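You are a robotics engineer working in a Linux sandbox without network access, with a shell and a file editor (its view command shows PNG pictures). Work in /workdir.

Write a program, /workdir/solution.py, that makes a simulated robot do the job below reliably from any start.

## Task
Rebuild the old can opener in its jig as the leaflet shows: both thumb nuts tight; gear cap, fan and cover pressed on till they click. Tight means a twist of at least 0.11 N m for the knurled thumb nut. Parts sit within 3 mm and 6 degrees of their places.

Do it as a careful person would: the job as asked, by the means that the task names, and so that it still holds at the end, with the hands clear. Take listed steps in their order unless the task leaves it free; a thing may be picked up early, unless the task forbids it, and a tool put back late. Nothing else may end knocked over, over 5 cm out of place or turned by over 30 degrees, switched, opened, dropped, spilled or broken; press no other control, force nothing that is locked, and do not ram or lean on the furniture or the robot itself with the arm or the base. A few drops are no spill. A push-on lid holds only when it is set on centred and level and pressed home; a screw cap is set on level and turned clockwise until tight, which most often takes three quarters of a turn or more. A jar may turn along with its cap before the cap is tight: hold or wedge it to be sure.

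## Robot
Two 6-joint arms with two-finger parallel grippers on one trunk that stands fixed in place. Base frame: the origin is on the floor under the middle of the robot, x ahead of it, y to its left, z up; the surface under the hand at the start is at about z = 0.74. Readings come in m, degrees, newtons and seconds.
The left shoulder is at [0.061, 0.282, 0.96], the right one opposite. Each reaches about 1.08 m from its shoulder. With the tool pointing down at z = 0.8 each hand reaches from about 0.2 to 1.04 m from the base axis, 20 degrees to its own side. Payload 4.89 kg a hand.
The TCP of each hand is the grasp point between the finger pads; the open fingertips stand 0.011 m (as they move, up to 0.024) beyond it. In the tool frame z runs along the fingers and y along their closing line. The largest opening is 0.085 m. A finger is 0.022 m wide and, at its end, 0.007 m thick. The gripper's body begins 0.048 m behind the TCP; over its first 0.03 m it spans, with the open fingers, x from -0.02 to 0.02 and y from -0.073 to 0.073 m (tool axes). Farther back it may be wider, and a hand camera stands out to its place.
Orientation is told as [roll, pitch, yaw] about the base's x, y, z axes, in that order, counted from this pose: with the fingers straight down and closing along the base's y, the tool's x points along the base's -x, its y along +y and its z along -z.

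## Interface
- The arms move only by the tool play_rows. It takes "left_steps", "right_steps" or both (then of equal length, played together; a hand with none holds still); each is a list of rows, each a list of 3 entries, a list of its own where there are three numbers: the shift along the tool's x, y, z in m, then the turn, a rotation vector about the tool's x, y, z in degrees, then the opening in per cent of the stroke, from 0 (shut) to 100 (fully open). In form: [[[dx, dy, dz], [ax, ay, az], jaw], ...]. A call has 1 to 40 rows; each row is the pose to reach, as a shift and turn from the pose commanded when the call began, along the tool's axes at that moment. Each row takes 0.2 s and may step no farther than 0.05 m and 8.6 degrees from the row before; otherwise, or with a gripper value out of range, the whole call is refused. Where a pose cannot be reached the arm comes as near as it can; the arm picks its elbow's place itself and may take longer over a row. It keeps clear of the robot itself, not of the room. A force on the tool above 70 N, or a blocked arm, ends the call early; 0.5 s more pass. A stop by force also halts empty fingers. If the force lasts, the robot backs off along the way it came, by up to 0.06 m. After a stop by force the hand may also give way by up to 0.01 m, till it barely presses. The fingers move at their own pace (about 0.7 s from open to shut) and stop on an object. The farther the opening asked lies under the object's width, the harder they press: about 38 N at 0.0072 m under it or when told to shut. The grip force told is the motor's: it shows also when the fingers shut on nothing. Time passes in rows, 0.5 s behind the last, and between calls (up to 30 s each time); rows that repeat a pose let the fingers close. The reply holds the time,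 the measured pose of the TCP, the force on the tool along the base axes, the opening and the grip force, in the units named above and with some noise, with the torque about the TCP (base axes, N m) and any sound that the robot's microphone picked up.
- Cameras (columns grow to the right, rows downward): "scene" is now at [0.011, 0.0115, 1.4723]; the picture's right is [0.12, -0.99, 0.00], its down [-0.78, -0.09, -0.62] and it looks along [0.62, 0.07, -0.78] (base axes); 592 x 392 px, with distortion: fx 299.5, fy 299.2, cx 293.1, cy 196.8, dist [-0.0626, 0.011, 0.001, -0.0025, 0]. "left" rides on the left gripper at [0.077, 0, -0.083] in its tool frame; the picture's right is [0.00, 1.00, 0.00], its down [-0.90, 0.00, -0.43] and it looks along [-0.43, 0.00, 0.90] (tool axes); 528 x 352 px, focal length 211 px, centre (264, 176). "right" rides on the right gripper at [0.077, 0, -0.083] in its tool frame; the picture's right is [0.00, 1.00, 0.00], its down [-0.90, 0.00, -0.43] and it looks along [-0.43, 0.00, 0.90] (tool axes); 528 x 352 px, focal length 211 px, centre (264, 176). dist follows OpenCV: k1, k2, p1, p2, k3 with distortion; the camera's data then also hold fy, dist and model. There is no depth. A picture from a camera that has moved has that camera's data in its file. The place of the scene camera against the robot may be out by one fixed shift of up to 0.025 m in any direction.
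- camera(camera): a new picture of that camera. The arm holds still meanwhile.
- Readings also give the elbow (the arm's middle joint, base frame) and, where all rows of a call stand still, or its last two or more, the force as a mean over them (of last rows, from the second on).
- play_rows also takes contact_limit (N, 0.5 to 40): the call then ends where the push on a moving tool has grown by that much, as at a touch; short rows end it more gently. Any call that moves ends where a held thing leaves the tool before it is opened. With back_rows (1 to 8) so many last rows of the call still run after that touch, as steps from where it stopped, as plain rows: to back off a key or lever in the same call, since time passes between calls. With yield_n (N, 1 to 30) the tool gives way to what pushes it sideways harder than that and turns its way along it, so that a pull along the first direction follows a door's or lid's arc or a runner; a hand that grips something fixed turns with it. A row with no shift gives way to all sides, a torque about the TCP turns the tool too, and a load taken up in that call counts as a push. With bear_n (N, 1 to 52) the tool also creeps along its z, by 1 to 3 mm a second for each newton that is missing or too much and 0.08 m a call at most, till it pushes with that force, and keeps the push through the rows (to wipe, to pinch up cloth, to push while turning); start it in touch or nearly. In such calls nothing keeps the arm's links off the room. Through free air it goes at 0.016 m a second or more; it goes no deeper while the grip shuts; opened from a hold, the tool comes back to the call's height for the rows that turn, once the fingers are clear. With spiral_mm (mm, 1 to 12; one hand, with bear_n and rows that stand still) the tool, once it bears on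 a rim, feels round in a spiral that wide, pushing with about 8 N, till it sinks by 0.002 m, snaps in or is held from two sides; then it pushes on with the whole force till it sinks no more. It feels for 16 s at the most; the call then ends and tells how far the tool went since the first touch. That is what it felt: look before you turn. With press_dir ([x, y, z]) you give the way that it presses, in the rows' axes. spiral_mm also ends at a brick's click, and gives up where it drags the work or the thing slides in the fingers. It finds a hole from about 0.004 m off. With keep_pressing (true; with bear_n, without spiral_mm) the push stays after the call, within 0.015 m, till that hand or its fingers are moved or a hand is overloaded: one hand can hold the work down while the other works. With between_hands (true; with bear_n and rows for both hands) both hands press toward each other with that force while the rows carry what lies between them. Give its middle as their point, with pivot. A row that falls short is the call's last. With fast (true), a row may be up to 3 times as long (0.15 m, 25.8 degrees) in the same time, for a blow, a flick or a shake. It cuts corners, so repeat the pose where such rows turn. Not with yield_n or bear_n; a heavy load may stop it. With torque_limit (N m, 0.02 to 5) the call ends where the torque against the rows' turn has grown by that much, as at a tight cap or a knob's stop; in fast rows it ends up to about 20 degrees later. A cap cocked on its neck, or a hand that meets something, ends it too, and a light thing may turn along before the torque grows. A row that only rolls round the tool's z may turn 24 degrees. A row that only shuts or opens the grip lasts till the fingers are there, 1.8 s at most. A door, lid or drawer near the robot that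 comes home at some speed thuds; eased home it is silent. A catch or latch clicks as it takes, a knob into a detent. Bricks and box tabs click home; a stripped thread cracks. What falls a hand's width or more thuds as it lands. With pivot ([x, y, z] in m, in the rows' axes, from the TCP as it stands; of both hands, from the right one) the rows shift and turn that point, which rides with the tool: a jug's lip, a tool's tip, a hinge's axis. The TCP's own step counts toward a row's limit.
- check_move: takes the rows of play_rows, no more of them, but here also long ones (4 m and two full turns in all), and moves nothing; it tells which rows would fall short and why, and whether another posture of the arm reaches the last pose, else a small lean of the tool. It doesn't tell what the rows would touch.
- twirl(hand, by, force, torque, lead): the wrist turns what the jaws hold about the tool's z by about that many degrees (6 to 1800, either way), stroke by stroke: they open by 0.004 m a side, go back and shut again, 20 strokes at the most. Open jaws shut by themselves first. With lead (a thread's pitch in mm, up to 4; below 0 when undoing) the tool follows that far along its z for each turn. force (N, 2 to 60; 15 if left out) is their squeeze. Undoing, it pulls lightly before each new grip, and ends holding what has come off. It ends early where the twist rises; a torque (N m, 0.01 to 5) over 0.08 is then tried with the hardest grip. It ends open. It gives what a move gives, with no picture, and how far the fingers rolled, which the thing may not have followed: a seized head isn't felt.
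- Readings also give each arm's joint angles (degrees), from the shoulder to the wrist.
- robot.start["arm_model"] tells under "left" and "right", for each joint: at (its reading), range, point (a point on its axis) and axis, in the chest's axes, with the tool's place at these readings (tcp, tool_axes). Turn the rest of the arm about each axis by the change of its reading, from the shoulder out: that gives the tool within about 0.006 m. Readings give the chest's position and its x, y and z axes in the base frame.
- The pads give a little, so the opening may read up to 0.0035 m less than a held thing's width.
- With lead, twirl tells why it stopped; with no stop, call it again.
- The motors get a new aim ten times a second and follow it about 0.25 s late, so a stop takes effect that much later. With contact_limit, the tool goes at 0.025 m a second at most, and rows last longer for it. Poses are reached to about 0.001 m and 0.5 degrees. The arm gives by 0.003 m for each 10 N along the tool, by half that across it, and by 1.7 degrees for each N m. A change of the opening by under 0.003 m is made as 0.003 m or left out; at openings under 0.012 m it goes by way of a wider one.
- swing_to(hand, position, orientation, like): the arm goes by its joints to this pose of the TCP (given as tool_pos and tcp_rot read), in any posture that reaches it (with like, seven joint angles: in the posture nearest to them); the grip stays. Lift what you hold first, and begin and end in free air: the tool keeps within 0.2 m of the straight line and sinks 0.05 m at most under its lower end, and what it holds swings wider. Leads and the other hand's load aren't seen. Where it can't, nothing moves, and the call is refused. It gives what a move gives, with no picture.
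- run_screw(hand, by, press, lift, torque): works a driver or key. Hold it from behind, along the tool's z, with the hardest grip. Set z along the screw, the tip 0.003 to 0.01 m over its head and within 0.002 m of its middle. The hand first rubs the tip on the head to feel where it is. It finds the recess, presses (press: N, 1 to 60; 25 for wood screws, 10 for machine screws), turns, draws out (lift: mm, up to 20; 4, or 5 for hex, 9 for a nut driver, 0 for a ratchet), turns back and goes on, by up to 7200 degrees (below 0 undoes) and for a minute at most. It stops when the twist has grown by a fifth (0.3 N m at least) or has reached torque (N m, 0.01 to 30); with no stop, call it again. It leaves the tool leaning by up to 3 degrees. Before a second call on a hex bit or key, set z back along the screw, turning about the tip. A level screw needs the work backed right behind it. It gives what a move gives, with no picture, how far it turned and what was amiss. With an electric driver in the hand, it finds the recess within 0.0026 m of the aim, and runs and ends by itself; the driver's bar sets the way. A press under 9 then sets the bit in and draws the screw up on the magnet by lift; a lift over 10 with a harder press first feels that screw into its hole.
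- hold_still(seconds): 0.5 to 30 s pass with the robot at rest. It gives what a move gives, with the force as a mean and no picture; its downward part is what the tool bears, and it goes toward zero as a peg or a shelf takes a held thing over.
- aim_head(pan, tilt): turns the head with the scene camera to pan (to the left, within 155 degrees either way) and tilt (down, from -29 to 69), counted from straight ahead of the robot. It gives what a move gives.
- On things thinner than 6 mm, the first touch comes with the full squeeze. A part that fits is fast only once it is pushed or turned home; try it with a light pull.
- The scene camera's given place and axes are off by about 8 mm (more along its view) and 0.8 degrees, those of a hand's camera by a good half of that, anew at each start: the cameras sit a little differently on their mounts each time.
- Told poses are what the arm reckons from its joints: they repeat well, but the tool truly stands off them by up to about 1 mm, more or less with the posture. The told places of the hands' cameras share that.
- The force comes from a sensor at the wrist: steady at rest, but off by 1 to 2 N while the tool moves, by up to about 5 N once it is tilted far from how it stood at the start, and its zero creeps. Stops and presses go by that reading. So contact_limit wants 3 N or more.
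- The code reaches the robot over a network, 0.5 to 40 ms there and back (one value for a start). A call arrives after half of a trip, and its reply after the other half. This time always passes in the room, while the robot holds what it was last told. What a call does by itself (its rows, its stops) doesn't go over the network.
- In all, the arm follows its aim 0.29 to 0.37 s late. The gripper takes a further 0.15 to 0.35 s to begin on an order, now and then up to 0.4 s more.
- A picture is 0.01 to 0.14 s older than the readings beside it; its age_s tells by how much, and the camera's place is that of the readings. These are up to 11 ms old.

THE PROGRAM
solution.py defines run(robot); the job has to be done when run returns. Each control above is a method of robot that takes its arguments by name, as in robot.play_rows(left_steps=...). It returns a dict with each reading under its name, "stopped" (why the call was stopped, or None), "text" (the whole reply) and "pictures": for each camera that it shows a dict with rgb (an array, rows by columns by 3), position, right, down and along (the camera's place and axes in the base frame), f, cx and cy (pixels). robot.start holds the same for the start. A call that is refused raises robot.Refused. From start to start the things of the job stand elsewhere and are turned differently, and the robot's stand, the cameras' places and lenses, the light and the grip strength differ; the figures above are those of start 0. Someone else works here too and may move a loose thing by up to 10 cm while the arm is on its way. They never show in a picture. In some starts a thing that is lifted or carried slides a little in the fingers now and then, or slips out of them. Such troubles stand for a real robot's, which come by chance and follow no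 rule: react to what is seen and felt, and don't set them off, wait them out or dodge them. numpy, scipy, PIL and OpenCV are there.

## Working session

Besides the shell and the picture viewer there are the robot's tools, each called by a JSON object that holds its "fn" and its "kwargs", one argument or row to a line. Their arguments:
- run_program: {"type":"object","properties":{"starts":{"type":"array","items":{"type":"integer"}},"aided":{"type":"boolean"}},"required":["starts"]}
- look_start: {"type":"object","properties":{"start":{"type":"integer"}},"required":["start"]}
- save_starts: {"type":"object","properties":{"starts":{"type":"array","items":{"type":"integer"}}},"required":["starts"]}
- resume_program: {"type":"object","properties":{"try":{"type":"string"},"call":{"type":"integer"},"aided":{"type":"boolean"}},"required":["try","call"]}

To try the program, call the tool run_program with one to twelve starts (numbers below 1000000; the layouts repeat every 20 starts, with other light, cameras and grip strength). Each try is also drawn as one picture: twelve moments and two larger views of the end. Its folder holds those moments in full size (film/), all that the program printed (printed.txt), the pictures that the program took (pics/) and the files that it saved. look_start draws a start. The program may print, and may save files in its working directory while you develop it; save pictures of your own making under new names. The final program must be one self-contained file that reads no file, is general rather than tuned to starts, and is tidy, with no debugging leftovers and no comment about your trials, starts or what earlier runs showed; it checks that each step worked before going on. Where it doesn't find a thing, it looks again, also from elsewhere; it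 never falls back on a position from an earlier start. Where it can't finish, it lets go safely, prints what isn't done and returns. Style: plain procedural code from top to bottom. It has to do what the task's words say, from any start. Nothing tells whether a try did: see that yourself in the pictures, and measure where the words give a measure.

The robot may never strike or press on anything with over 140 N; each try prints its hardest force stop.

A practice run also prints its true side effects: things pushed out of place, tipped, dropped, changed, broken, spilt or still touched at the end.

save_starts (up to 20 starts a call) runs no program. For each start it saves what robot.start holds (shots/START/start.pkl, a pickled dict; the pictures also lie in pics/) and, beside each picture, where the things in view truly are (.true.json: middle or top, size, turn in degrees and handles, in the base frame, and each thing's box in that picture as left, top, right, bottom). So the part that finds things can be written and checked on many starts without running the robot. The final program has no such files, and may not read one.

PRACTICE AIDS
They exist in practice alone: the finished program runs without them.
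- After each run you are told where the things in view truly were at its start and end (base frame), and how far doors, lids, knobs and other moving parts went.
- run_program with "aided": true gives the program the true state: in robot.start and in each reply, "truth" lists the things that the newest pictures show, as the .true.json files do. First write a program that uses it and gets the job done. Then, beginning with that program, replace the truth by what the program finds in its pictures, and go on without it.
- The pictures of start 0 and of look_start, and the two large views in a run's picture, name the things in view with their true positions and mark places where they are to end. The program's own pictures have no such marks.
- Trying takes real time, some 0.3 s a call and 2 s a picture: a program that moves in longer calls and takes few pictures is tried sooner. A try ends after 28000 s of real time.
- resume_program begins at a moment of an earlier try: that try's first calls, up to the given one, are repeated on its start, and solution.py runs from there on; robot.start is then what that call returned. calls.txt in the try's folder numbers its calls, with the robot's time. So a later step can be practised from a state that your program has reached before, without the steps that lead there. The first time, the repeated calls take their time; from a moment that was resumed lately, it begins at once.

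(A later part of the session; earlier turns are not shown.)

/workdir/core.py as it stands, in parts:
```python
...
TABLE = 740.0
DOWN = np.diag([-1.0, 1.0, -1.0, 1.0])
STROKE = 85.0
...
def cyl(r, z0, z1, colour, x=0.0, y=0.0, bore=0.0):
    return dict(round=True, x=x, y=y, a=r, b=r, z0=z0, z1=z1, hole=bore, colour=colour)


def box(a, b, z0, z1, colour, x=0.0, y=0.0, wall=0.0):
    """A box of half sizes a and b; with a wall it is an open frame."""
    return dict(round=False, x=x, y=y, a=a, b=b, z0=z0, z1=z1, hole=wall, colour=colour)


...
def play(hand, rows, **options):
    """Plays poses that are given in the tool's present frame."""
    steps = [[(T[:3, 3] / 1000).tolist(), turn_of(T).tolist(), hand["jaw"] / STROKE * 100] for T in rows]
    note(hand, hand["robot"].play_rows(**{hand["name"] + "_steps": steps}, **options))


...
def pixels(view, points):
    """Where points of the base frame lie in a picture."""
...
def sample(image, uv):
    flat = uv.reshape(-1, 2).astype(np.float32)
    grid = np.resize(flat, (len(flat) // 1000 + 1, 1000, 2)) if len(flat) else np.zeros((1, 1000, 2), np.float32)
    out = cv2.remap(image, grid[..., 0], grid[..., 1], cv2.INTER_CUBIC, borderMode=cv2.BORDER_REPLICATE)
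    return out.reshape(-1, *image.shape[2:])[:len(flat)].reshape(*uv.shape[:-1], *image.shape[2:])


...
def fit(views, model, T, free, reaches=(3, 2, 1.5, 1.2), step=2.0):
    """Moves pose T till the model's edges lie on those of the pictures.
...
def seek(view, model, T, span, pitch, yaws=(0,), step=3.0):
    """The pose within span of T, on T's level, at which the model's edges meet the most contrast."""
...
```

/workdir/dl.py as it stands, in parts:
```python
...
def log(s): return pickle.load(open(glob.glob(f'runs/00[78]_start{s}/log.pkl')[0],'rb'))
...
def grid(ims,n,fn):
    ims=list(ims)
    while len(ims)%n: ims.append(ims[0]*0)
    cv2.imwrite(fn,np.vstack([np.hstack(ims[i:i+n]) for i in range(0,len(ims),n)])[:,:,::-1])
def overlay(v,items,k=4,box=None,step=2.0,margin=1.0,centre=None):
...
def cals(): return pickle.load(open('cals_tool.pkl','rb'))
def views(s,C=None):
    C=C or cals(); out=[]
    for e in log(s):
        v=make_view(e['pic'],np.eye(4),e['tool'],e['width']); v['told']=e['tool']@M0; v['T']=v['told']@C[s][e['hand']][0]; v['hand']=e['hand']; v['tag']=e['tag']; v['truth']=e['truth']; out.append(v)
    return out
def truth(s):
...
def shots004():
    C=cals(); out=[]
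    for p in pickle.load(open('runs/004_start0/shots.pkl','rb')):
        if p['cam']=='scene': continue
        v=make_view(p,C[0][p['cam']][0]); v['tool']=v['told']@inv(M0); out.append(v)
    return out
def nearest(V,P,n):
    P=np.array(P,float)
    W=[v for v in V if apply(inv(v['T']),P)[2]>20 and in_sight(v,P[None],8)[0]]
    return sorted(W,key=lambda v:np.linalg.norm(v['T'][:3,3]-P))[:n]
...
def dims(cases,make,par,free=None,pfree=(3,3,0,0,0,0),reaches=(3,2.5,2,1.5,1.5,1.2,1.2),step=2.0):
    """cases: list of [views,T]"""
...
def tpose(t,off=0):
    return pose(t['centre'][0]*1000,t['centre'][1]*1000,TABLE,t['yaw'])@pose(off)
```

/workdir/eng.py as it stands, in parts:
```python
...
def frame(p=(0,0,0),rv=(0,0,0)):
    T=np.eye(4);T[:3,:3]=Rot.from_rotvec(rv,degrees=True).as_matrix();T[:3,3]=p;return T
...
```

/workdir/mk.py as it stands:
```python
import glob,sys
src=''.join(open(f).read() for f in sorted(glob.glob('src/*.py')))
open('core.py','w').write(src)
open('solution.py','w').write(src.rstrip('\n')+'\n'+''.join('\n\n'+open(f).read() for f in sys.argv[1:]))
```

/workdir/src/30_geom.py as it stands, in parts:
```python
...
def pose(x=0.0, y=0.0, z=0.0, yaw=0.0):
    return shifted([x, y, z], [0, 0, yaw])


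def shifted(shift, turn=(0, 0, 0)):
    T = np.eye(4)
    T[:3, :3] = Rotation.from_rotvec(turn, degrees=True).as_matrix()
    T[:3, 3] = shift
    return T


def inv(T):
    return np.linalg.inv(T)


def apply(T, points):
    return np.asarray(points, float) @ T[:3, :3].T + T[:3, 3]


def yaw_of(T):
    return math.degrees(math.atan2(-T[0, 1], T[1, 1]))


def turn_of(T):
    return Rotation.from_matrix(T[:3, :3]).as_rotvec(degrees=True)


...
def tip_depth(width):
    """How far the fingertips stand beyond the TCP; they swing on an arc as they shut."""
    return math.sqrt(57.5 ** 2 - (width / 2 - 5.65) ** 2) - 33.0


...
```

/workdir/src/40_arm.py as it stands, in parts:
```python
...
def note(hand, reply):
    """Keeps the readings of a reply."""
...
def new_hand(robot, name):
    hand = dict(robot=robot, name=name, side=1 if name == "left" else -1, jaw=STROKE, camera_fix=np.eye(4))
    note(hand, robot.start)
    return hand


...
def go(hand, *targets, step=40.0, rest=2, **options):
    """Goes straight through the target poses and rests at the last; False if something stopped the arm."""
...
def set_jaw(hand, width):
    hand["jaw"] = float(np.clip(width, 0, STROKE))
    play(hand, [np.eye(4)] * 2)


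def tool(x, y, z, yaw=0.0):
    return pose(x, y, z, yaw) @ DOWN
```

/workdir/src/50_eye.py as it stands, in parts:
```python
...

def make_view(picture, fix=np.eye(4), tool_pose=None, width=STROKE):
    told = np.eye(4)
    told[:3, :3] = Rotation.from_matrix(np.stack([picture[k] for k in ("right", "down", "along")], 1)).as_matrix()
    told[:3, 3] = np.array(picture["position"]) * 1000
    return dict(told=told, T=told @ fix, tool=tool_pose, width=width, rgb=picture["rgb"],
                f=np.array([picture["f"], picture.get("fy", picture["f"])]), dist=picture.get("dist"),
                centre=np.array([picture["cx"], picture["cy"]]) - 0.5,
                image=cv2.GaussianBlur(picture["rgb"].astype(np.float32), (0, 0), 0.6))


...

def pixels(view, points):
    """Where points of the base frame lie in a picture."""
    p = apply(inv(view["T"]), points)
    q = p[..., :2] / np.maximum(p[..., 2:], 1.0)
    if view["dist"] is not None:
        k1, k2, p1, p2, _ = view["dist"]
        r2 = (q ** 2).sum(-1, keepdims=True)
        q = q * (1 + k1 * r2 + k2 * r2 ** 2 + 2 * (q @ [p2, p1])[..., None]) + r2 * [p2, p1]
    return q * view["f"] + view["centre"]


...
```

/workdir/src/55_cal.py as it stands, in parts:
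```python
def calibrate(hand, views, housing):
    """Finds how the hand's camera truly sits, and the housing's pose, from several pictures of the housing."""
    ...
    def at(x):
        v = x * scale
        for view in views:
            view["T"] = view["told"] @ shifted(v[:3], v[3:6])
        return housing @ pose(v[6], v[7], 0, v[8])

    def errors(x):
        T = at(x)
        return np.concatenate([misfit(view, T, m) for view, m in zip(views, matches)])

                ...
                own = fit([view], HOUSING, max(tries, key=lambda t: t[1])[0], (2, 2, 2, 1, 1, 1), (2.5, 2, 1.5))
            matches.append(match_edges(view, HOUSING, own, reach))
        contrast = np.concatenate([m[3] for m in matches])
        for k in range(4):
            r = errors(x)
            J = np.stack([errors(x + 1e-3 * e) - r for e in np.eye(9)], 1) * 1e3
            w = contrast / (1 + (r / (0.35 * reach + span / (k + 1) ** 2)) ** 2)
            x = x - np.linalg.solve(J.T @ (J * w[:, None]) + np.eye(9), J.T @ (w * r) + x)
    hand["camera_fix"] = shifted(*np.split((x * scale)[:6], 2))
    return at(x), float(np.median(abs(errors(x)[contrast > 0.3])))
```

View /workdir/v/c.png

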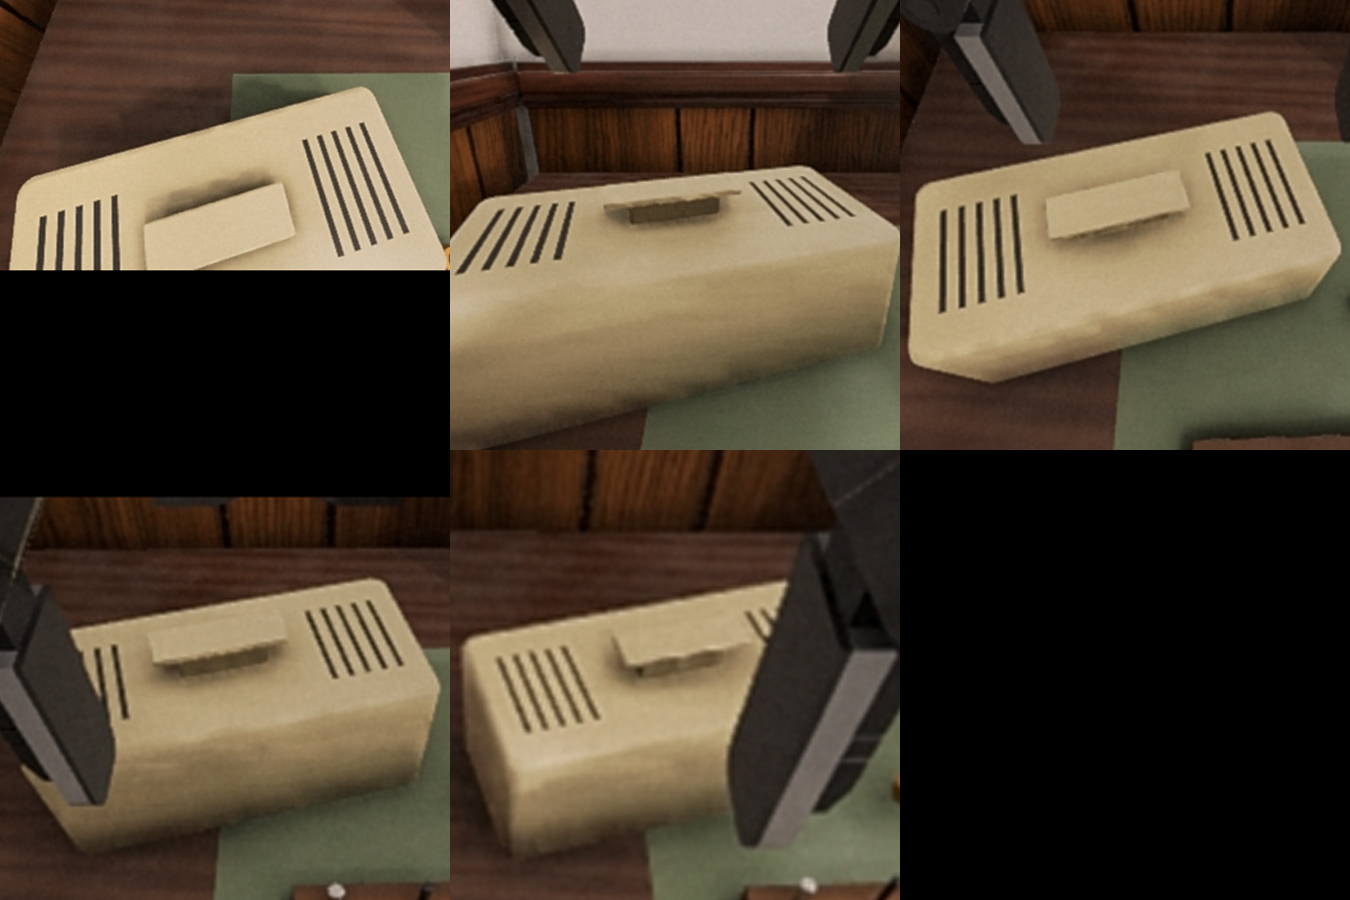

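```bash
cd /workdir && cat > t1.py <<'EOF'
from dl import *
import geo
V=shots004()+views(0); P=(766,351,810); W=nearest(V,P,12); T=pose(766,351,TABLE,-75)
ims=[]
for v in (W[1],W[4]):
  for z in (82,):
    x,y=np.meshgrid(np.arange(-130,130,.25),np.arange(70,-70,-.25))
    im=np.clip(sample(v['rgb'].astype('f4'),pixels(v,apply(T,np.stack([x,y,0*x+z],-1)))),0,255).astype('u1')
    for k in range(-120,130,10): im[280-4:280+4,int((k+130)*4)]=(255,0,255)
    for k in range(-60,70,10): im[int((70-k)*4),516:524]=(255,0,255)
    ims.append(im)
grid(ims,1,'v/c.png')
EOF
python3 t1.py
```

```text
(no output)
```

View /workdir/v/c.png

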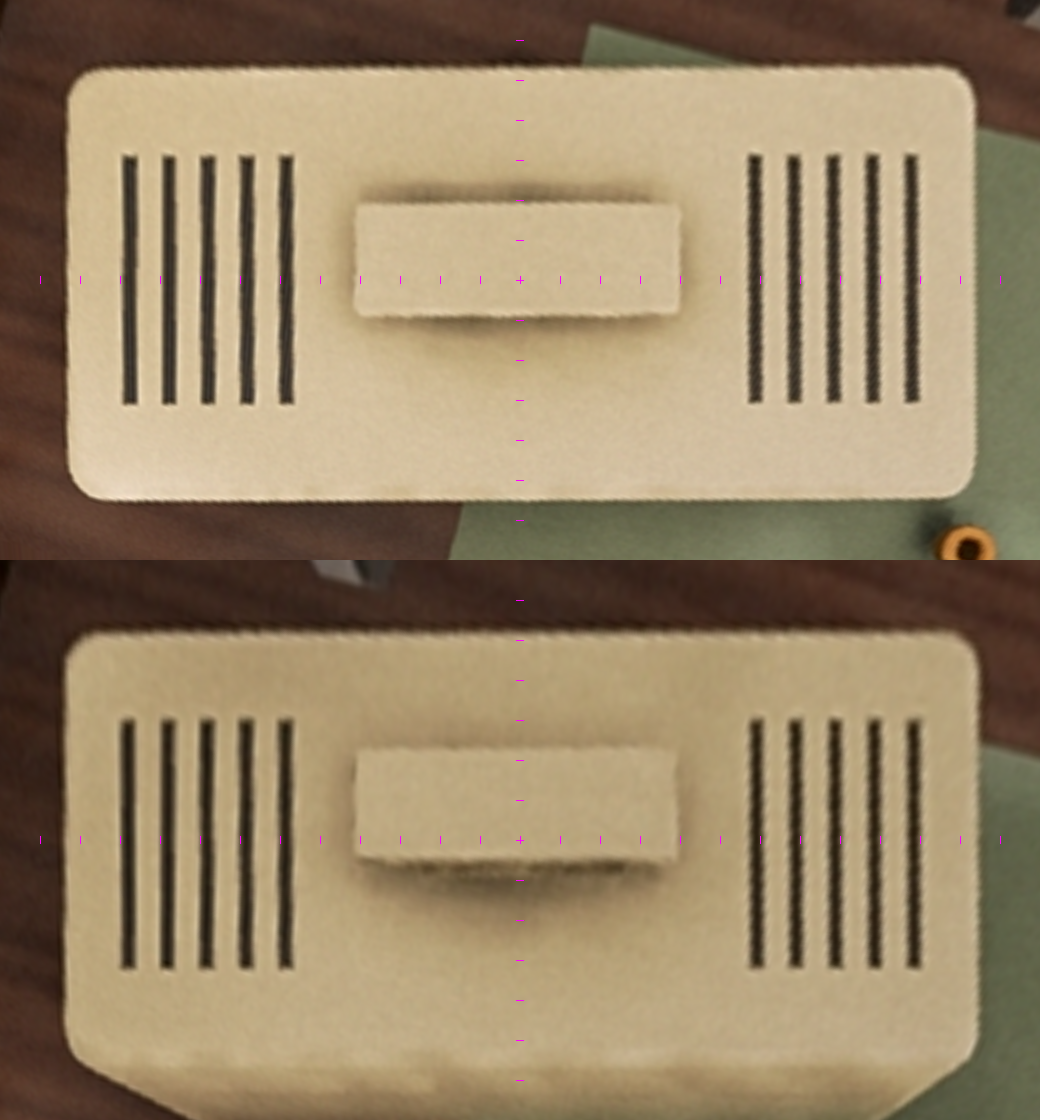

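```bash
cd /workdir && cat > t2.py <<'EOF'
from dl import *
c='c'
C=cals(); cases=[]; hc=[]
for s in range(0,20):
    V=views(s,C); tr=truth(s)
    if s==0: V+=shots004()
    for t in tr:
        if 'cover' in t['name']:
            P=np.array(t['centre'])*1000+[0,0,35]
            W=[dict(v,truth=None) for v in nearest(V,P,8 if s==0 else 3) if np.linalg.norm(v['T'][:3,3]-P)<400]
            if len(W)>1 and len(cases)<8: cases.append([W,tpose(t)])
    if s<16 and s%2==0:
        hc.append([[dict(v,truth=None) for v in V[:4]],C[s]['right'][1]])
def mk(p): return [box(p['a'],p['b'],0,p['z'],c),box(p['ha'],p['hb'],p['h0'],p['h1'],c),box(p['sa'],p['sb'],p['z'],p['h0'],c)]+[box(p['w'],p['l'],p['z'],p['z'],c,x=g*(p['x0']+k*p['d'])) for g in (1,-1) for k in range(5)]
par=dims(cases,mk,dict(a=118,b=56,z=79,ha=38.1,hb=13.1,h0=91,h1=95,sa=27.1,sb=7.1,w=1.5,l=32.1,x0=60,d=10),pfree=(3,3,0,0,0,2),reaches=(2,2,1.5,1.5,1.2,1.2,1.2),step=3)
ims=[overlay(v,[(mk(par),cases[0][1])],2,(800,500),step=3) for v in cases[0][0][1:5:2]]
def mh(p): return [cyl(p['R'],p['f'],p['t'],c,y=p['A'],bore=p['bo']),cyl(p['R'],p['f'],p['t'],c,bore=p['bo']),cyl(p['rb'],p['f'],p['tb'],c,y=p['B'],bore=p['bb']),
  cyl(p['rc'],p['f'],p['tc'],c,x=30),cyl(p['rc'],p['f'],p['tc'],c,x=-30),cyl(p['rs'],p['tc'],p['ts'],c,x=30),cyl(p['rs'],p['tc'],p['ts'],c,x=-30),
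  box(p['ra'],p['rbb'],p['f'],p['rt'],c,y=p['ry']),box(p['sa'],p['sb'],p['f'],p['st'],c,y=p['sy'],wall=p['sw']),box(p['wa'],p['wb'],p['f'],p['wt'],c,y=p['wy'],wall=p['ww']),
  box(p['la'],p['lb'],p['lt'],p['lt'],c),box(p['oa'],p['ob'],p['ot'],p['ot'],c)]
par=dims(hc,mh,dict(R=10.75,f=17,t=24,A=72,bo=6.33,rb=6.8,tb=31.6,B=33,bb=3.27,rc=6.5,tc=34.7,rs=2.4,ts=95.7,ra=15.9,rbb=2.85,rt=54.7,ry=-39,sa=17.6,sb=8.6,st=24.5,sy=-70,sw=2.85,wa=41.6,wb=13.55,wt=26.6,wy=-96.8,ww=2.8,la=49.7,lb=111.4,lt=36.8,oa=56,ob=118,ot=31),pfree=(3,3,1,0,0,2),reaches=(2,1.5,1.5,1.2,1.2),step=3)
ims+=[overlay(v,[(mh(par),hc[0][1])],3,(800,500),step=3,centre=apply(hc[0][1],[0,-60,30])) for v in hc[0][0][1:3]]
grid(ims,2,'v/c.png')
EOF
python3 t2.py
```

```text
res 0.21 a=116.23 b=56.00 z=77.91 ha=37.95 hb=13.13 h0=92.56? h1=94.19 sa=25.75? sb=7.79? w=1.68 l=31.69 x0=60.05 d=10.00
res 0.20 R=10.76 f=17.12? t=24.29? A=71.92 bo=6.18 rb=6.77 tb=31.61? B=32.91 bb=3.09 rc=6.49 tc=35.04? rs=2.47 ts=95.64? ra=15.87 rbb=2.96 rt=54.89? ry=-39.02 sa=17.66 sb=8.76 st=24.72? sy=-70.00 sw=3.15 wa=41.68 wb=13.64 wt=26.79? wy=-96.82 ww=3.00 la=49.51 lb=111.43 lt=36.76? oa=55.91 ob=118.51 ot=30.02?
```

```bash
cd /workdir
cat > src/20_shapes.py <<'EOF'
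# ---------------------------------------------------------------- shapes

def cyl(r, z0, z1, colour, x=0.0, y=0.0, bore=0.0):
    return dict(round=True, x=x, y=y, a=r, b=r, z0=z0, z1=z1, hole=bore, colour=colour)


def box(a, b, z0, z1, colour, x=0.0, y=0.0, wall=0.0):
    """A box of half sizes a and b; with a wall it is an open frame."""
    return dict(round=False, x=x, y=y, a=a, b=b, z0=z0, z1=z1, hole=wall, colour=colour)


HOUSING = [
    cyl(10.75, 17, 24.2, "cream", y=72, bore=6.2), cyl(10.75, 17, 24.2, "cream", bore=6.2),
    cyl(6.8, 17, 31.7, "cream", y=33, bore=3.15),
    cyl(6.5, 17, 35, "cream", x=30), cyl(6.5, 17, 35, "cream", x=-30),
    cyl(2.5, 35, 95.7, "steel", x=30), cyl(2.5, 35, 95.7, "steel", x=-30),
    box(15.9, 2.95, 17, 54.9, "cream", y=-39),
    box(17.65, 8.75, 17, 24.7, "cream", y=-70, wall=3.1), box(41.7, 13.65, 17, 26.8, "cream", y=-96.8, wall=3),
    box(49.5, 111.45, 36.8, 36.8, "cream"), box(55.9, 118.3, 30, 30, "cream")]

SHAPES = {
    "bush": [cyl(9, 7.3, 15, "bronze", bore=4.3), cyl(5.8, 0, 7.3, "bronze")],
    "shaft": [cyl(3.9, 0, 43.7, "steel")],
    "pin": [cyl(2.85, 0, 45.6, "black")],
    "gear": [cyl(31.7, 0, 8.4, "white"), cyl(7.5, 8.4, 17.8, "white", bore=4)],
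    "cap": [cyl(7.8, 0, 9.7, "black")],
    "idler": [cyl(27.4, 12, 17.2, "red"), cyl(7.1, 17.2, 26, "red", bore=3.1), cyl(7.5, 0, 12, "red")],
    "rotor": [cyl(12.9, 38.8, 57, "steel"), cyl(4, 57, 84, "steel"), cyl(6.7, 18.6, 38.8, "steel"),
              cyl(4, 0, 18.6, "steel")],
    "spacer": [cyl(6, 0, 20, "brass", bore=2.8)],
    "stator": [box(19.5, 38, 0, 20, "grey"), box(15, 34, 0, 20, "grey", x=35), box(15, 19, 0, 29.5, "copper", x=38),
               cyl(14, 20, 20, "hole"), cyl(3, 20, 20, "hole", y=30), cyl(3, 20, 20, "hole", y=-30)],
    "bridge": [box(38, 9, 0, 8, "steel"), cyl(4.5, 8, 8, "hole"), cyl(3.05, 8, 8, "hole", x=30),
               cyl(3.05, 8, 8, "hole", x=-30)],
    "nut": [cyl(8.7, 0, 10, "brass", bore=2.9)],
    "fan": [cyl(18.85, 0, 1.6, "blue"), cyl(7, 11, 12, "blue")],
    "switch": [box(5, 14, 0, 20, "black"), box(2, 3, 20, 23, "red")],
    "weight": [box(38, 10, 0, 32, "grey")],
    "cover": [box(117, 56, 0, 78, "cream"), box(38, 13.1, 92, 94.3, "cream")]
    + [box(1.65, 31.7, 78, 78, "hole", x=side * x) for side in (-1, 1) for x in range(60, 101, 10)],
    "holder": [box(71.7, 15.6, 0, 19.9, "wood"), cyl(3.4, 19.9, 19.9, "hole", x=48)]}


EOF
python3 - <<'EOF'
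s=open('src/40_arm.py').read()
s=s.replace('''jaw=STROKE, camera_fix=np.eye(4))
    note(hand, robot.start)
''','''jaw=STROKE)
    note(hand, robot.start)
    hand["mount"] = inv(hand["pose"]) @ camera_pose(robot.start["pictures"][name])
''')
open('src/40_arm.py','w').write(s)
s=open('src/50_eye.py').read()
a=s.index('def make_view'); b=s.index('def pixels')
s=s[:a]+'''def camera_pose(picture):
    T = np.eye(4)
    T[:3, :3] = Rotation.from_matrix(np.stack([picture[k] for k in ("right", "down", "along")], 1)).as_matrix()
    T[:3, 3] = np.array(picture["position"]) * 1000
    return T


def make_view(picture, T, tool_pose=None, width=STROKE):
    return dict(T=T, tool=tool_pose, width=width, rgb=picture["rgb"], dist=picture.get("dist"),
                f=np.array([picture["f"], picture.get("fy", picture["f"])]),
                centre=np.array([picture["cx"], picture["cy"]]) - 0.5,
                image=cv2.GaussianBlur(picture["rgb"].astype(np.float32), (0, 0), 0.6))


def look(hand):
    picture = hand["robot"].camera(camera=hand["name"])["pictures"][hand["name"]]
    return make_view(picture, hand["pose"] @ hand["mount"], hand["pose"], hand["width"])


'''+s[b:]
open('src/50_eye.py','w').write(s)
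s=open('src/55_cal.py').read()
s=s.replace('''view["told"] @ shifted(v[:3], v[3:6])''','''view["tool"] @ hand["mount"] @ shifted(v[:3], v[3:6])''')
s=s.replace('''    hand["camera_fix"] = shifted(*np.split((x * scale)[:6], 2))
    return at(x), float(np.median(abs(errors(x)[contrast > 0.3])))
''','''    found, residual = at(x), float(np.median(abs(errors(x)[contrast > 0.3])))
    hand["mount"] = inv(views[0]["tool"]) @ views[0]["T"]
    return found, residual
''')
open('src/55_cal.py','w').write(s)
s=open('dl.py').read()
s=s.replace("v=make_view(e['pic'],np.eye(4),e['tool'],e['width']); v['told']=e['tool']@M0; v['T']=v['told']@C[s][e['hand']][0]","v=make_view(e['pic'],e['tool']@M0@C[s][e['hand']][0],e['tool'],e['width'])")
s=s.replace("v=make_view(p,C[0][p['cam']][0]); v['tool']=v['told']@inv(M0)","v=make_view(p,camera_pose(p)@C[0][p['cam']][0],camera_pose(p)@inv(M0))")
open('dl.py','w').write(s)
EOF
python3 mk.py
cat > dev/util.py <<'EOF'
import pickle, os
np.set_printoptions(precision=2,suppress=True,linewidth=160)
LOG=[]; TAG=['']; TRUTH={}
def spy(robot):
    class P:
        start=robot.start; Refused=robot.Refused; n=0; last=robot.start
        def __getattr__(s,k):
            f=getattr(robot,k)
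            def g(**kw):
                r=f(**kw); s.n+=1
                if k not in('camera','check_move'): s.last=r
                if r.get('truth'): TRUTH['last']=r['truth']
                return r
            return g
    return P()
_look=look
def look(hand):
    v=_look(hand); LOG.append(dict({k:x for k,x in v.items() if k!='image'},tag=TAG[0],hand=hand['name'],n=hand['robot'].n,truth=TRUTH.pop('last',None))); return v
def dump(): pickle.dump(LOG,open('log.pkl','wb'))
def say(hand,txt,H=np.eye(4)):
    r=hand['robot'].last; extra={k:v for k,v in r.items() if k not in ('pictures','truth','text','stopped','clock') and not k.startswith(('left','right','chest','head'))}
    print(f"#{hand['robot'].n} {txt} p",apply(inv(H),hand['pose'][:3,3]),'F',hand['force'],'w %.1f g %.0f'%(hand['width'],hand['squeeze']),hand['stopped'] or '',extra or '')
EOF
cat > dev/e1.py <<'EOF'
M0=np.eye(4); M0[:3,:3]=Rotation.from_matrix(np.array([[0,1,0],[-.9,0,-.43],[-.43,0,.9]]).T).as_matrix(); M0[:3,3]=[77,0,-83]
def run(robot):
    robot=spy(robot); print(os.getcwd(),os.path.exists('/workdir/cals_tool.pkl'))
    L,R=new_hand(robot,'left'),new_hand(robot,'right')
    L['mount']=M0@shifted([-3.2,-6.4,-5.4],[-.1,-.35,.11]); R['mount']=M0@shifted([2.3,.9,-.4],[.14,-.4,.03])
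    go(R,tool(560,-60,960))
    # left camera looks sideways at the right gripper
    cam=np.eye(4); cam[:3,:3]=np.array([[1,0,0],[0,0,-1.],[0,1,0]]).T@np.diag([-1,1,-1]); cam[:3,3]=[560,150,985]
    for flip in (1,-1):
        T=cam@np.diag([flip,flip,1,1.])@inv(M0); print(flip,T[:3,2],T[:3,3])
    T=cam@np.diag([-1,-1,1,1.])@inv(M0)
    T=shifted([0,0,0])@T
    go(L,tool(560,300,1000,90)); say(L,'a'); 
    T=pose(560,130,940,90)@shifted([0,0,0],[0,45,0])@DOWN
    T=pose(560,110,960,-90)@shifted([0,0,0],[0,-45,0])@DOWN
    go(L,tool(560,300,1000,-90)); go(L,T); say(L,'b')
    try:
        for yaw in (0,90):
            go(R,tool(560,-60,910,yaw))
            for w in (85,40,14):
                set_jaw(R,w); go(R,R['pose'],rest=1); TAG[0]=('grip',R['pose'],R['width']); look(L)
    finally: dump()
EOF
python3 mk.py dev/util.py dev/e1.py; python3 - <<'EOF'
from dl import *
T=pose(560,110,960,-90)@shifted([0,0,0],[0,-45,0])@DOWN
print(T[:3,2],(T@M0)[:3,2],(T@M0)[:3,3])
EOF
```

```text
[ 0.   -0.71 -0.71] [ 0.   -0.94 -0.33] [560.   223.14 964.24]
```

```bash
cd /workdir && cat > dev/e1.py <<'EOF'
M0=np.eye(4); M0[:3,:3]=Rotation.from_matrix(np.array([[0,1,0],[-.9,0,-.43],[-.43,0,.9]]).T).as_matrix(); M0[:3,3]=[77,0,-83]
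def run(robot):
    robot=spy(robot); print(os.getcwd(),os.path.exists('/workdir/cals_tool.pkl'))
    L,R=new_hand(robot,'left'),new_hand(robot,'right')
    L['mount']=M0@shifted([-3.2,-6.4,-5.4],[-.1,-.35,.11]); R['mount']=M0@shifted([2.3,.9,-.4],[.14,-.4,.03])
    go(R,tool(560,-60,910))
    T=pose(560,50,930,-90)@shifted([0,0,0],[0,-55,0])@DOWN
    go(L,tool(560,200,1000,-90)); go(L,T); say(L,'b')
    try:
        for yaw in (0,90):
            go(R,tool(560,-60,900,yaw))
            for w in (85,40,14):
                set_jaw(R,w); say(R,'jaw'); go(R,R['pose'],rest=1); say(R,'rest'); TAG[0]=('grip',R['pose'],R['width']); look(L)
        print(R['text'])
    finally: dump()
EOF
python3 mk.py dev/util.py dev/e1.py
```

```text
(no output)
```

{"fn": "run_program", "kwargs": {
  "starts": [0],
  "aided": true
}}

```text
start 0: the program ran to its end; ended at 30 s after 23 calls; force stops 0; side effects: none; picture: runs/009_start0/film.png
truly, at the start (base frame, m): bronze bush middle [0.531, 0.192, 0.747], turned -29.0 degrees; bronze bush middle [0.734, 0.186, 0.747], turned -144.0 degrees; thick drive shaft middle [0.629, 0.287, 0.766], turned -89.0 degrees; thin idler pin middle [0.63, 0.239, 0.767], turned -89.0 degrees; large drive gear middle [0.51, 0.435, 0.749], turned -142.0 degrees; red idler gear middle [0.764, 0.02, 0.753], turned -6.0 degrees; motor rotor middle [0.501, -0.059, 0.782], turned -151.0 degrees; brass spacer middle [0.355, -0.057, 0.75], turned -99.0 degrees; brass spacer middle [0.723, -0.199, 0.75], turned 170.0 degrees; motor stator middle [0.759, -0.102, 0.755], turned -165.0 degrees; bearing bridge middle [0.683, -0.386, 0.744], turned 166.0 degrees; micro switch block middle [0.534, -0.196, 0.751], turned 165.0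 degrees; iron foot weight middle [0.767, 0.091, 0.756], turned -115.0 degrees; gear retaining cap middle [0.489, 0.036, 0.745], turned 119.0 degrees; knurled thumb nut middle [0.768, -0.182, 0.745], turned 112.0 degrees; knurled thumb nut middle [0.585, -0.221, 0.745], turned -119.0 degrees
truly, at the end (base frame, m): bronze bush middle [0.531, 0.192, 0.747], turned -29.0 degrees; large drive gear middle [0.51, 0.435, 0.749], turned -142.0 degrees; red idler gear middle [0.764, 0.02, 0.753], turned -6.0 degrees; motor rotor middle [0.501, -0.059, 0.782], turned -151.0 degrees; brass spacer middle [0.355, -0.057, 0.75], turned -99.0 degrees; brass spacer middle [0.723, -0.199, 0.75], turned 170.0 degrees; motor stator middle [0.759, -0.102, 0.755], turned -165.0 degrees; bearing bridge middle [0.683, -0.386, 0.744], turned 166.0 degrees; micro switch block middle [0.534, -0.196, 0.751], turned 165.0 degrees; iron foot weight middle [0.767, 0.091, 0.756], turned -115.0 degrees; gear retaining cap middle [0.489, 0.036, 0.745], turned 119.0 degrees; knurled thumb nut middle [0.768, -0.182, 0.745], turned 112.0 degrees; knurled thumb nut middle [0.585, -0.221, 0.745], turned -119.0 degrees; blue cooling fan middle [0.513, -0.266, 0.746], turned -81.0 degrees; can opener cover middle [0.766, 0.351, 0.787], turned -75.0 degrees; can opener shell middle [0.61, 0.008, 0.794], turned -90.0 degrees
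/workdir/runs/009_start0 True
#3 b p [560.2  50.3 930.4] F [-0.2 -1.1 -0.3] w 85.3 g 0  
#5 jaw p [560.1 -59.7 900. ] F [-0.2 -0.5  0.1] w 85.3 g 0  
#6 rest p [560.1 -59.7 900. ] F [ 0.1 -0.5 -0.1] w 85.3 g 0  
#8 jaw p [560.1 -59.6 900. ] F [ 0.1 -0.4  0.1] w 39.7 g 0  
#9 rest p [560.1 -59.7 900. ] F [ 0.  -0.4  0. ] w 39.7 g 0  
#11 jaw p [560.1 -59.7 900. ] F [-0.3 -0.5  0. ] w 13.7 g 0  
#12 rest p [560.1 -59.7 900. ] F [-0.2 -0.2  0. ] w 13.7 g 0  
#15 jaw p [559.9 -61.  899.8] F [-0.6  0.3 -0.4] w 85.3 g 0  
#16 rest p [559.9 -61.  899.8] F [-0.5  0.3 -0.2] w 85.3 g 0  
#18 jaw p [559.9 -61.  899.8] F [-0.5  0.  -0.2] w 39.7 g 0  
#19 rest p [559.9 -61.  899.8] F [-0.4  0.1 -0.3] w 39.7 g 0  
#21 jaw p [559.9 -60.9 899.8] F [-0.5  0.3  0. ] w 13.7 g 0  
#22 rest p [559.9 -61.  899.8] F [-0.5  0.  -0.3] w 13.7 g 0  
clock: 30.0
left_tool_pos: [0.5602, 0.0503, 0.9304]
left_tcp_rot: [0.3, -54.9, -90.4]
left_ft_force: [0.1, -1.0, -0.2]
left_mean force: [-0.09, -1.12, -0.19]
left_moment: [0.09, 0.02, -0.03]
left_width: 0.0853
left_grip_force: 0.1
left_joint angles: [4.3, 21.5, 0.0, 117.6, 145.1, 35.3, -82.9]
left_elbow: [0.215, 0.4009, 1.3559]
right_tool_pos: [0.5599, -0.061, 0.8998]
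right_tcp_rot: [0.1, -0.1, 89.9]
right_ft_force: [-0.5, 0.0, -0.3]
right_mean force: [-0.39, 0.1, -0.18]
right_moment: [0.0, -0.07, 0.0]
right_width: 0.0137
right_grip_force: 0.0
right_joint angles: [23.1, 23.4, 0.0, 98.6, 122.0, 89.9, -66.8]
right_elbow: [0.213, -0.347, 1.3499]
right joints allow a turn about the tool's z of: [240.0, -100.0]
chest position: [-0.0002, -0.0, 0.96]
chest axes: [[1.0, 0.0, 0.0], [0.0, 1.0, 0.0], [0.0, 0.0, 1.0]]
head pan, tilt: [6.8, 51.5]
```

```bash
cd /workdir && cat >> dl.py <<'EOF'
def rlog(d):
    L=pickle.load(open(glob.glob(f'runs/{d}*/log.pkl')[0],'rb'))
    for v in L: v['image']=cv2.GaussianBlur(v['rgb'].astype('f4'),(0,0),.6)
    return L
EOF
cat > t1.py <<'EOF'
from dl import *
L=rlog('009'); ims=[]
for i,v in enumerate(L):
    _,T,w=v['tag']
    a,z=np.meshgrid(np.arange(-90,110,.4),np.arange(-140,40,.4))
    P=np.stack([a,0*a+(w/2+5),z],-1) if i<3 else np.stack([0*a,a,z],-1)
    im=(255*(np.clip(sample(v['rgb'].astype('f4'),pixels(v,apply(T,P))),0,255)/255)**.55).astype('u1')
    for k in range(-80,110,20): im[::6,int((k+90)/.4)]=(255,0,255)
    for k in range(-140,40,20): im[int((k+140)/.4),::6]=(255,0,255)
    ims.append(im)
grid(ims,3,'v/c.png')
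EOF
python3 t1.py
```

```text
(no output)
```

View /workdir/v/c.png

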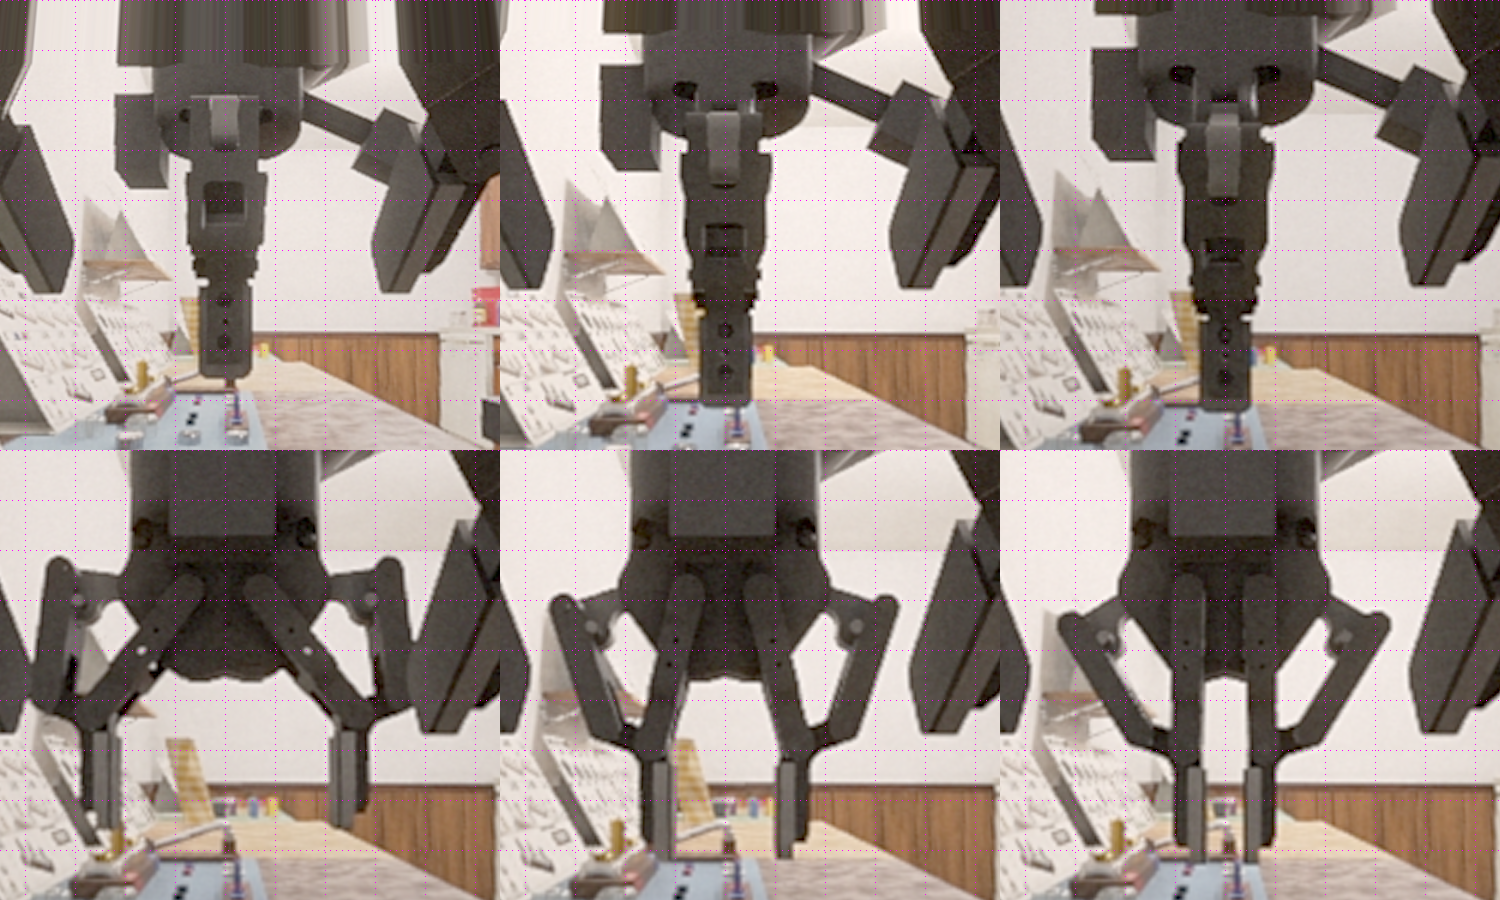

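```bash
cd /workdir
sed -i 's/"bridge": \[box(38, 9, 0, 8, "steel"), cyl(4.5, 8, 8, "hole"), cyl(3.05, 8, 8, "hole", x=30),/"bridge": [box(9, 38, 0, 8, "steel"), cyl(4.5, 8, 8, "hole"), cyl(3.05, 8, 8, "hole", y=30),/; s/cyl(3.05, 8, 8, "hole", x=-30)\],/cyl(3.05, 8, 8, "hole", y=-30)],/; s/"weight": \[box(38, 10,/"weight": [box(10, 38,/' src/20_shapes.py
cat > dev/e2.py <<'EOF'
M0=np.eye(4); M0[:3,:3]=Rotation.from_matrix(np.array([[0,1,0],[-.9,0,-.43],[-.43,0,.9]]).T).as_matrix(); M0[:3,3]=[77,0,-83]
START=0
# kind: width, fingertip height, round, x offset
GRIP=dict(bush=(18,8.5,1,0),shaft=(8,24,1,0),pin=(6,24,1,0),gear=(15,9.7,1,0),cap=(16,2,1,0),idler=(14,18.3,1,0),rotor=(8,60,1,0),spacer=(12,11,1,0),
  stator=(76,3,0,8),bridge=(76,1.5,0,0),nut=(18,3,1,0),fan=(38,1.5,1,0),switch=(28,12,0,7),weight=(76,20,0,0),cover=(26,80,0,0))
NAMES={'bronze bush':'bush','thick drive shaft':'shaft','thin idler pin':'pin','large drive gear':'gear','red idler gear':'idler','motor rotor':'rotor','brass spacer':'spacer','motor stator':'stator','bearing bridge':'bridge','micro switch block':'switch','iron foot weight':'weight','gear retaining cap':'cap','knurled thumb nut':'nut','blue cooling fan':'fan','can opener cover':'cover'}
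# kind, x,y,z seat, yaw, z of entry
PLAN=[('bush',0,72,17,0,24.2),('bush',0,0,17,0,24.2),('shaft',0,72,17,0,32),('pin',0,33,17,0,31.7),('gear',0,72,32,0,61),('cap',0,72,54,0,61),('idler',0,33,31.7,0,63),('rotor',0,0,17,0,32),
 ('spacer',30,0,41,0,96),('spacer',-30,0,41,0,96),('stator',0,0,55,-90,96),('bridge',0,0,75,-90,101),('nut',30,0,83,0,96),('nut',-30,0,83,0,96),('fan',0,0,94,0,101),('switch',0,-70,17,-90,24.7),('weight',0,-96.8,17,-90,26.8),('cover',0,0,30,90,37)]
def top_of(kind): return max(s['z1'] for s in SHAPES[kind])
def settle(hand,target,H=np.eye(4)):
    for k in range(3):
        miss=target[:3,3]-hand['pose'][:3,3]; tilt=turn_of(inv(hand['pose'])@target)
        print('   miss',miss,tilt)
        if abs(miss[:2]).max()<0.55 and abs(tilt).max()<0.35: break
        T=target.copy(); T[:3,3]=hand['pose'][:3,3]+np.round(miss); go(hand,T)
def travel(hand,T,z=TABLE+170):
    A=hand['pose'].copy(); B=T.copy(); A[2,3]=max(A[2,3],z); B[2,3]=max(B[2,3],z)
    ya,yb=yaw_of(A),yaw_of(B); M=tool(*(A[:3,3]+B[:3,3])/2,(ya+yb)/2)
    return go(hand,A,M,B,T,step=30)
def pick(hand,th,yaw):
    kind=th['kind']; w,low,rnd,dx=GRIP[kind]; model=SHAPES[kind]; T=th['T']
    def grasp(T):
        y=yaw if rnd else yaw_of(T)+180*round((yaw-yaw_of(T))/180)
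        return tool(*apply(T,[dx,0,low+tip_depth(w)]),y)
    G=grasp(T); up=top_of(kind)-low+18
    hand['jaw']=STROKE
    travel(hand,shifted([0,0,max(up,60)])@G@shifted([-45,0,0])); TAG[0]=('far',kind); v1=look(hand)
    T,sc=seek(v1,model,T,3,0.5,(0,) if rnd else (-2,0,2)); T=fit([v1],model,T,(2,2,0,0,0,0 if rnd else 2)); T1=T
    go(hand,shifted([0,0,up])@grasp(T)); TAG[0]=('near',kind); v2=look(hand)
    T=fit([v1,v2],model,T,(2,2,2,0,0,0 if rnd else 2))
    print(kind,'score %.2f'%sc,'vs truth',T1[:3,3]-th['T'][:3,3],T[:3,3]-th['T'][:3,3],round(yaw_of(T)-yaw_of(th['T']),1))
    if sc<0.4: raise Exception('moved')
    G=grasp(T); hand['jaw']=min(STROKE,w+14); go(hand,shifted([0,0,up-10])@G,rest=4)
    go(hand,G,step=4,contact_limit=5); say(hand,'down',T)
    set_jaw(hand,max(0,w-10)); say(hand,'shut',T); G=hand['pose']; held=inv(G)@T
    TAG[0]=('held0',kind); v=look(hand); h0=inv(v['tool'])@fit([v],model,v['tool']@held,(1,1,0,0,0,0 if rnd else 1))
    go(hand,shifted([0,0,25])@G,step=5); say(hand,'lifted',T)
    TAG[0]=('held1',kind,held); v=look(hand); h1=inv(v['tool'])@fit([v],model,v['tool']@held,(1,1,0,0,0,0 if rnd else 1))
    print('   held',held[:3,3],h0[:3,3],h1[:3,3])
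    held[1,3]=0 if rnd else h1[1,3]
    if not rnd: held=h1
    return held
def over(hand,H,step,held):
    kind,x,y,z,yaw,entry=step; rnd=GRIP[kind][2]
    def tool_for(H,zz):
        if rnd:
            T=tool(0,0,0,yaw_of(H)); T[:3,3]=apply(H,[x,y,zz])-apply(T,held[:3,3]); return T
        T=H@pose(x,y,zz,yaw)@inv(held)
        if kind!='stator' and kind!='switch' and abs(yaw_of(T))>95: T=H@pose(x,y,zz,yaw+180)@inv(held)
        return T
    travel(hand,tool_for(H,entry+25),tool_for(H,125)[2,3]); TAG[0]=('over',kind,held); v=look(hand)
    H2=fit([v],HOUSING,H,(1,1,0,0,0,0)) if kind!='cover' else H
    h=inv(v['tool'])@fit([v],SHAPES[kind],v['tool']@held,(1,1,0,0,0,0 if rnd else 1))
    print('   housing',(inv(H)@H2)[:3,3],'held',h[:3,3])
    go(hand,tool_for(H,entry+3),step=10); settle(hand,tool_for(H,entry+3))
    return tool_for
def foot(hand,H,held): return apply(inv(H)@hand['pose'],held[:3,3])
def sink(hand,H,held,z,step=1.0,**kw):
    d=foot(hand,H,held)[2]-z; go(hand,hand['pose']@shifted([0,0,d]),step=step,**kw); r=hand['robot'].last
    print(f"#{hand['robot'].n}  sink to {z}: foot",foot(hand,H,held),'F',hand['force'],'w %.1f'%hand['width'],hand['stopped'] or '',[l for l in hand['text'].split('\n') if not l.startswith(('left','right','chest','head','clock','stopped'))])
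def leave(hand,H,kind):
    set_jaw(hand,GRIP[kind][0]+4); say(hand,'open',H); T=hand['pose'].copy(); T[2,3]=TABLE+160; go(hand,hand['pose']@shifted([0,0,-15]),step=4,rest=0); go(hand,T,step=20)
    set_jaw(hand,STROKE); go(hand,hand['pose']@shifted([-20,0,0])); TAG[0]=('done',kind); look(hand)
    print('   truth',[(np.array(t['centre'])*1000-H[:3,3],t['foot_top_z'],t['yaw'],t['tilt']) for t in LOG[-1]['truth'] or [] if NAMES.get(t['name'])==kind])
def setup(robot,resume=None):
    L,R=new_hand(robot,'left'),new_hand(robot,'right')
    C=pickle.load(open('/workdir/cals_tool.pkl','rb'))[START]
    for h in (L,R): h['mount']=M0@C[h['name']][0]; h['H']=C[h['name']][1]
    things=pickle.load(open('/workdir/things.pkl','rb'))[START]; i=0
    if resume:
        S=pickle.load(open(resume,'rb')); things=S['things']; i=S['i']; L['jaw'],R['jaw']=S['jaws']; robot.n=S['n']; L['held']=R['held']=S.get('held')
    return L,R,things,i
def save(robot,L,R,things,i,held=None):
    pickle.dump(dict(things=things,i=i,jaws=(L['jaw'],R['jaw']),n=robot.n,held=held),open(f'state_{robot.n}.pkl','wb')); print('== state',robot.n,i,PLAN[i][0] if i<18 else '')
def fetch(L,R,things,i):
    kind=PLAN[i][0]; th=[t for t in things if t['kind']==kind and not t.get('used')][0]; th['used']=True
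    H=L['H']; hand,other=(L,R) if th['T'][1,3]>H[1,3]+30 else (R,L)
    P=tool(480,H[1,3]+330*other['side'],TABLE+280)
    if np.linalg.norm(other['pose'][:3,3]-P[:3,3])>20: travel(other,P)
    yaw=0
    if kind=='stator': yaw=yaw_of(th['T'])+180*(abs(yaw_of(th['T']))>150)
    if kind=='switch': th['T']=th['T']@pose(yaw=180*(abs(yaw_of(th['T']))>90))
    return hand,pick(hand,th,yaw)
EOF
cat > dev/r1.py <<'EOF'
def run(robot):
    robot=spy(robot); L,R,things,i0=setup(robot)
    try:
        for i in range(i0,4):
            save(robot,L,R,things,i); kind,x,y,z,yaw,entry=PLAN[i]
            hand,held=fetch(L,R,things,i); H=hand['H']
            over(hand,H,PLAN[i],held); save(robot,L,R,things,i,held)
            sink(hand,H,held,z-3,contact_limit=4)
            if foot(hand,H,held)[2]>z+2:
                play(hand,[np.eye(4)]*3,bear_n=8,spiral_mm=3); print(hand['text'][-300:]); print('foot',foot(hand,H,held),hand['force'])
            leave(hand,H,kind)
    finally: dump()
EOF
cat > mkthings.py <<'EOF'
from dl import *
exec(open('dev/e2.py').read().split('# kind, x,y,z')[0])
out={}
for s in range(20):
    L=[]
    for t in truth(s):
        if t['name'] not in NAMES: continue
        k=NAMES[t['name']]; T=tpose(t,-17.5*(k=='stator')); T[2,3]=t['foot_top_z'][0]*1000
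        L.append(dict(kind=k,T=T))
    out[s]=L; print(s,len(L),end='; ')
pickle.dump(out,open('things.pkl','wb'))
EOF
python3 mk.py dev/util.py dev/e2.py dev/r1.py; python3 mkthings.py
```

```text
0 18; 1 18; 2 17; 3 18; 4 18; 5 18; 6 18; 7 18; 8 18; 9 18; 10 18; 11 17; 12 17; 13 17; 14 18; 15 18; 16 18; 17 18; 18 18; 19 18; 
```

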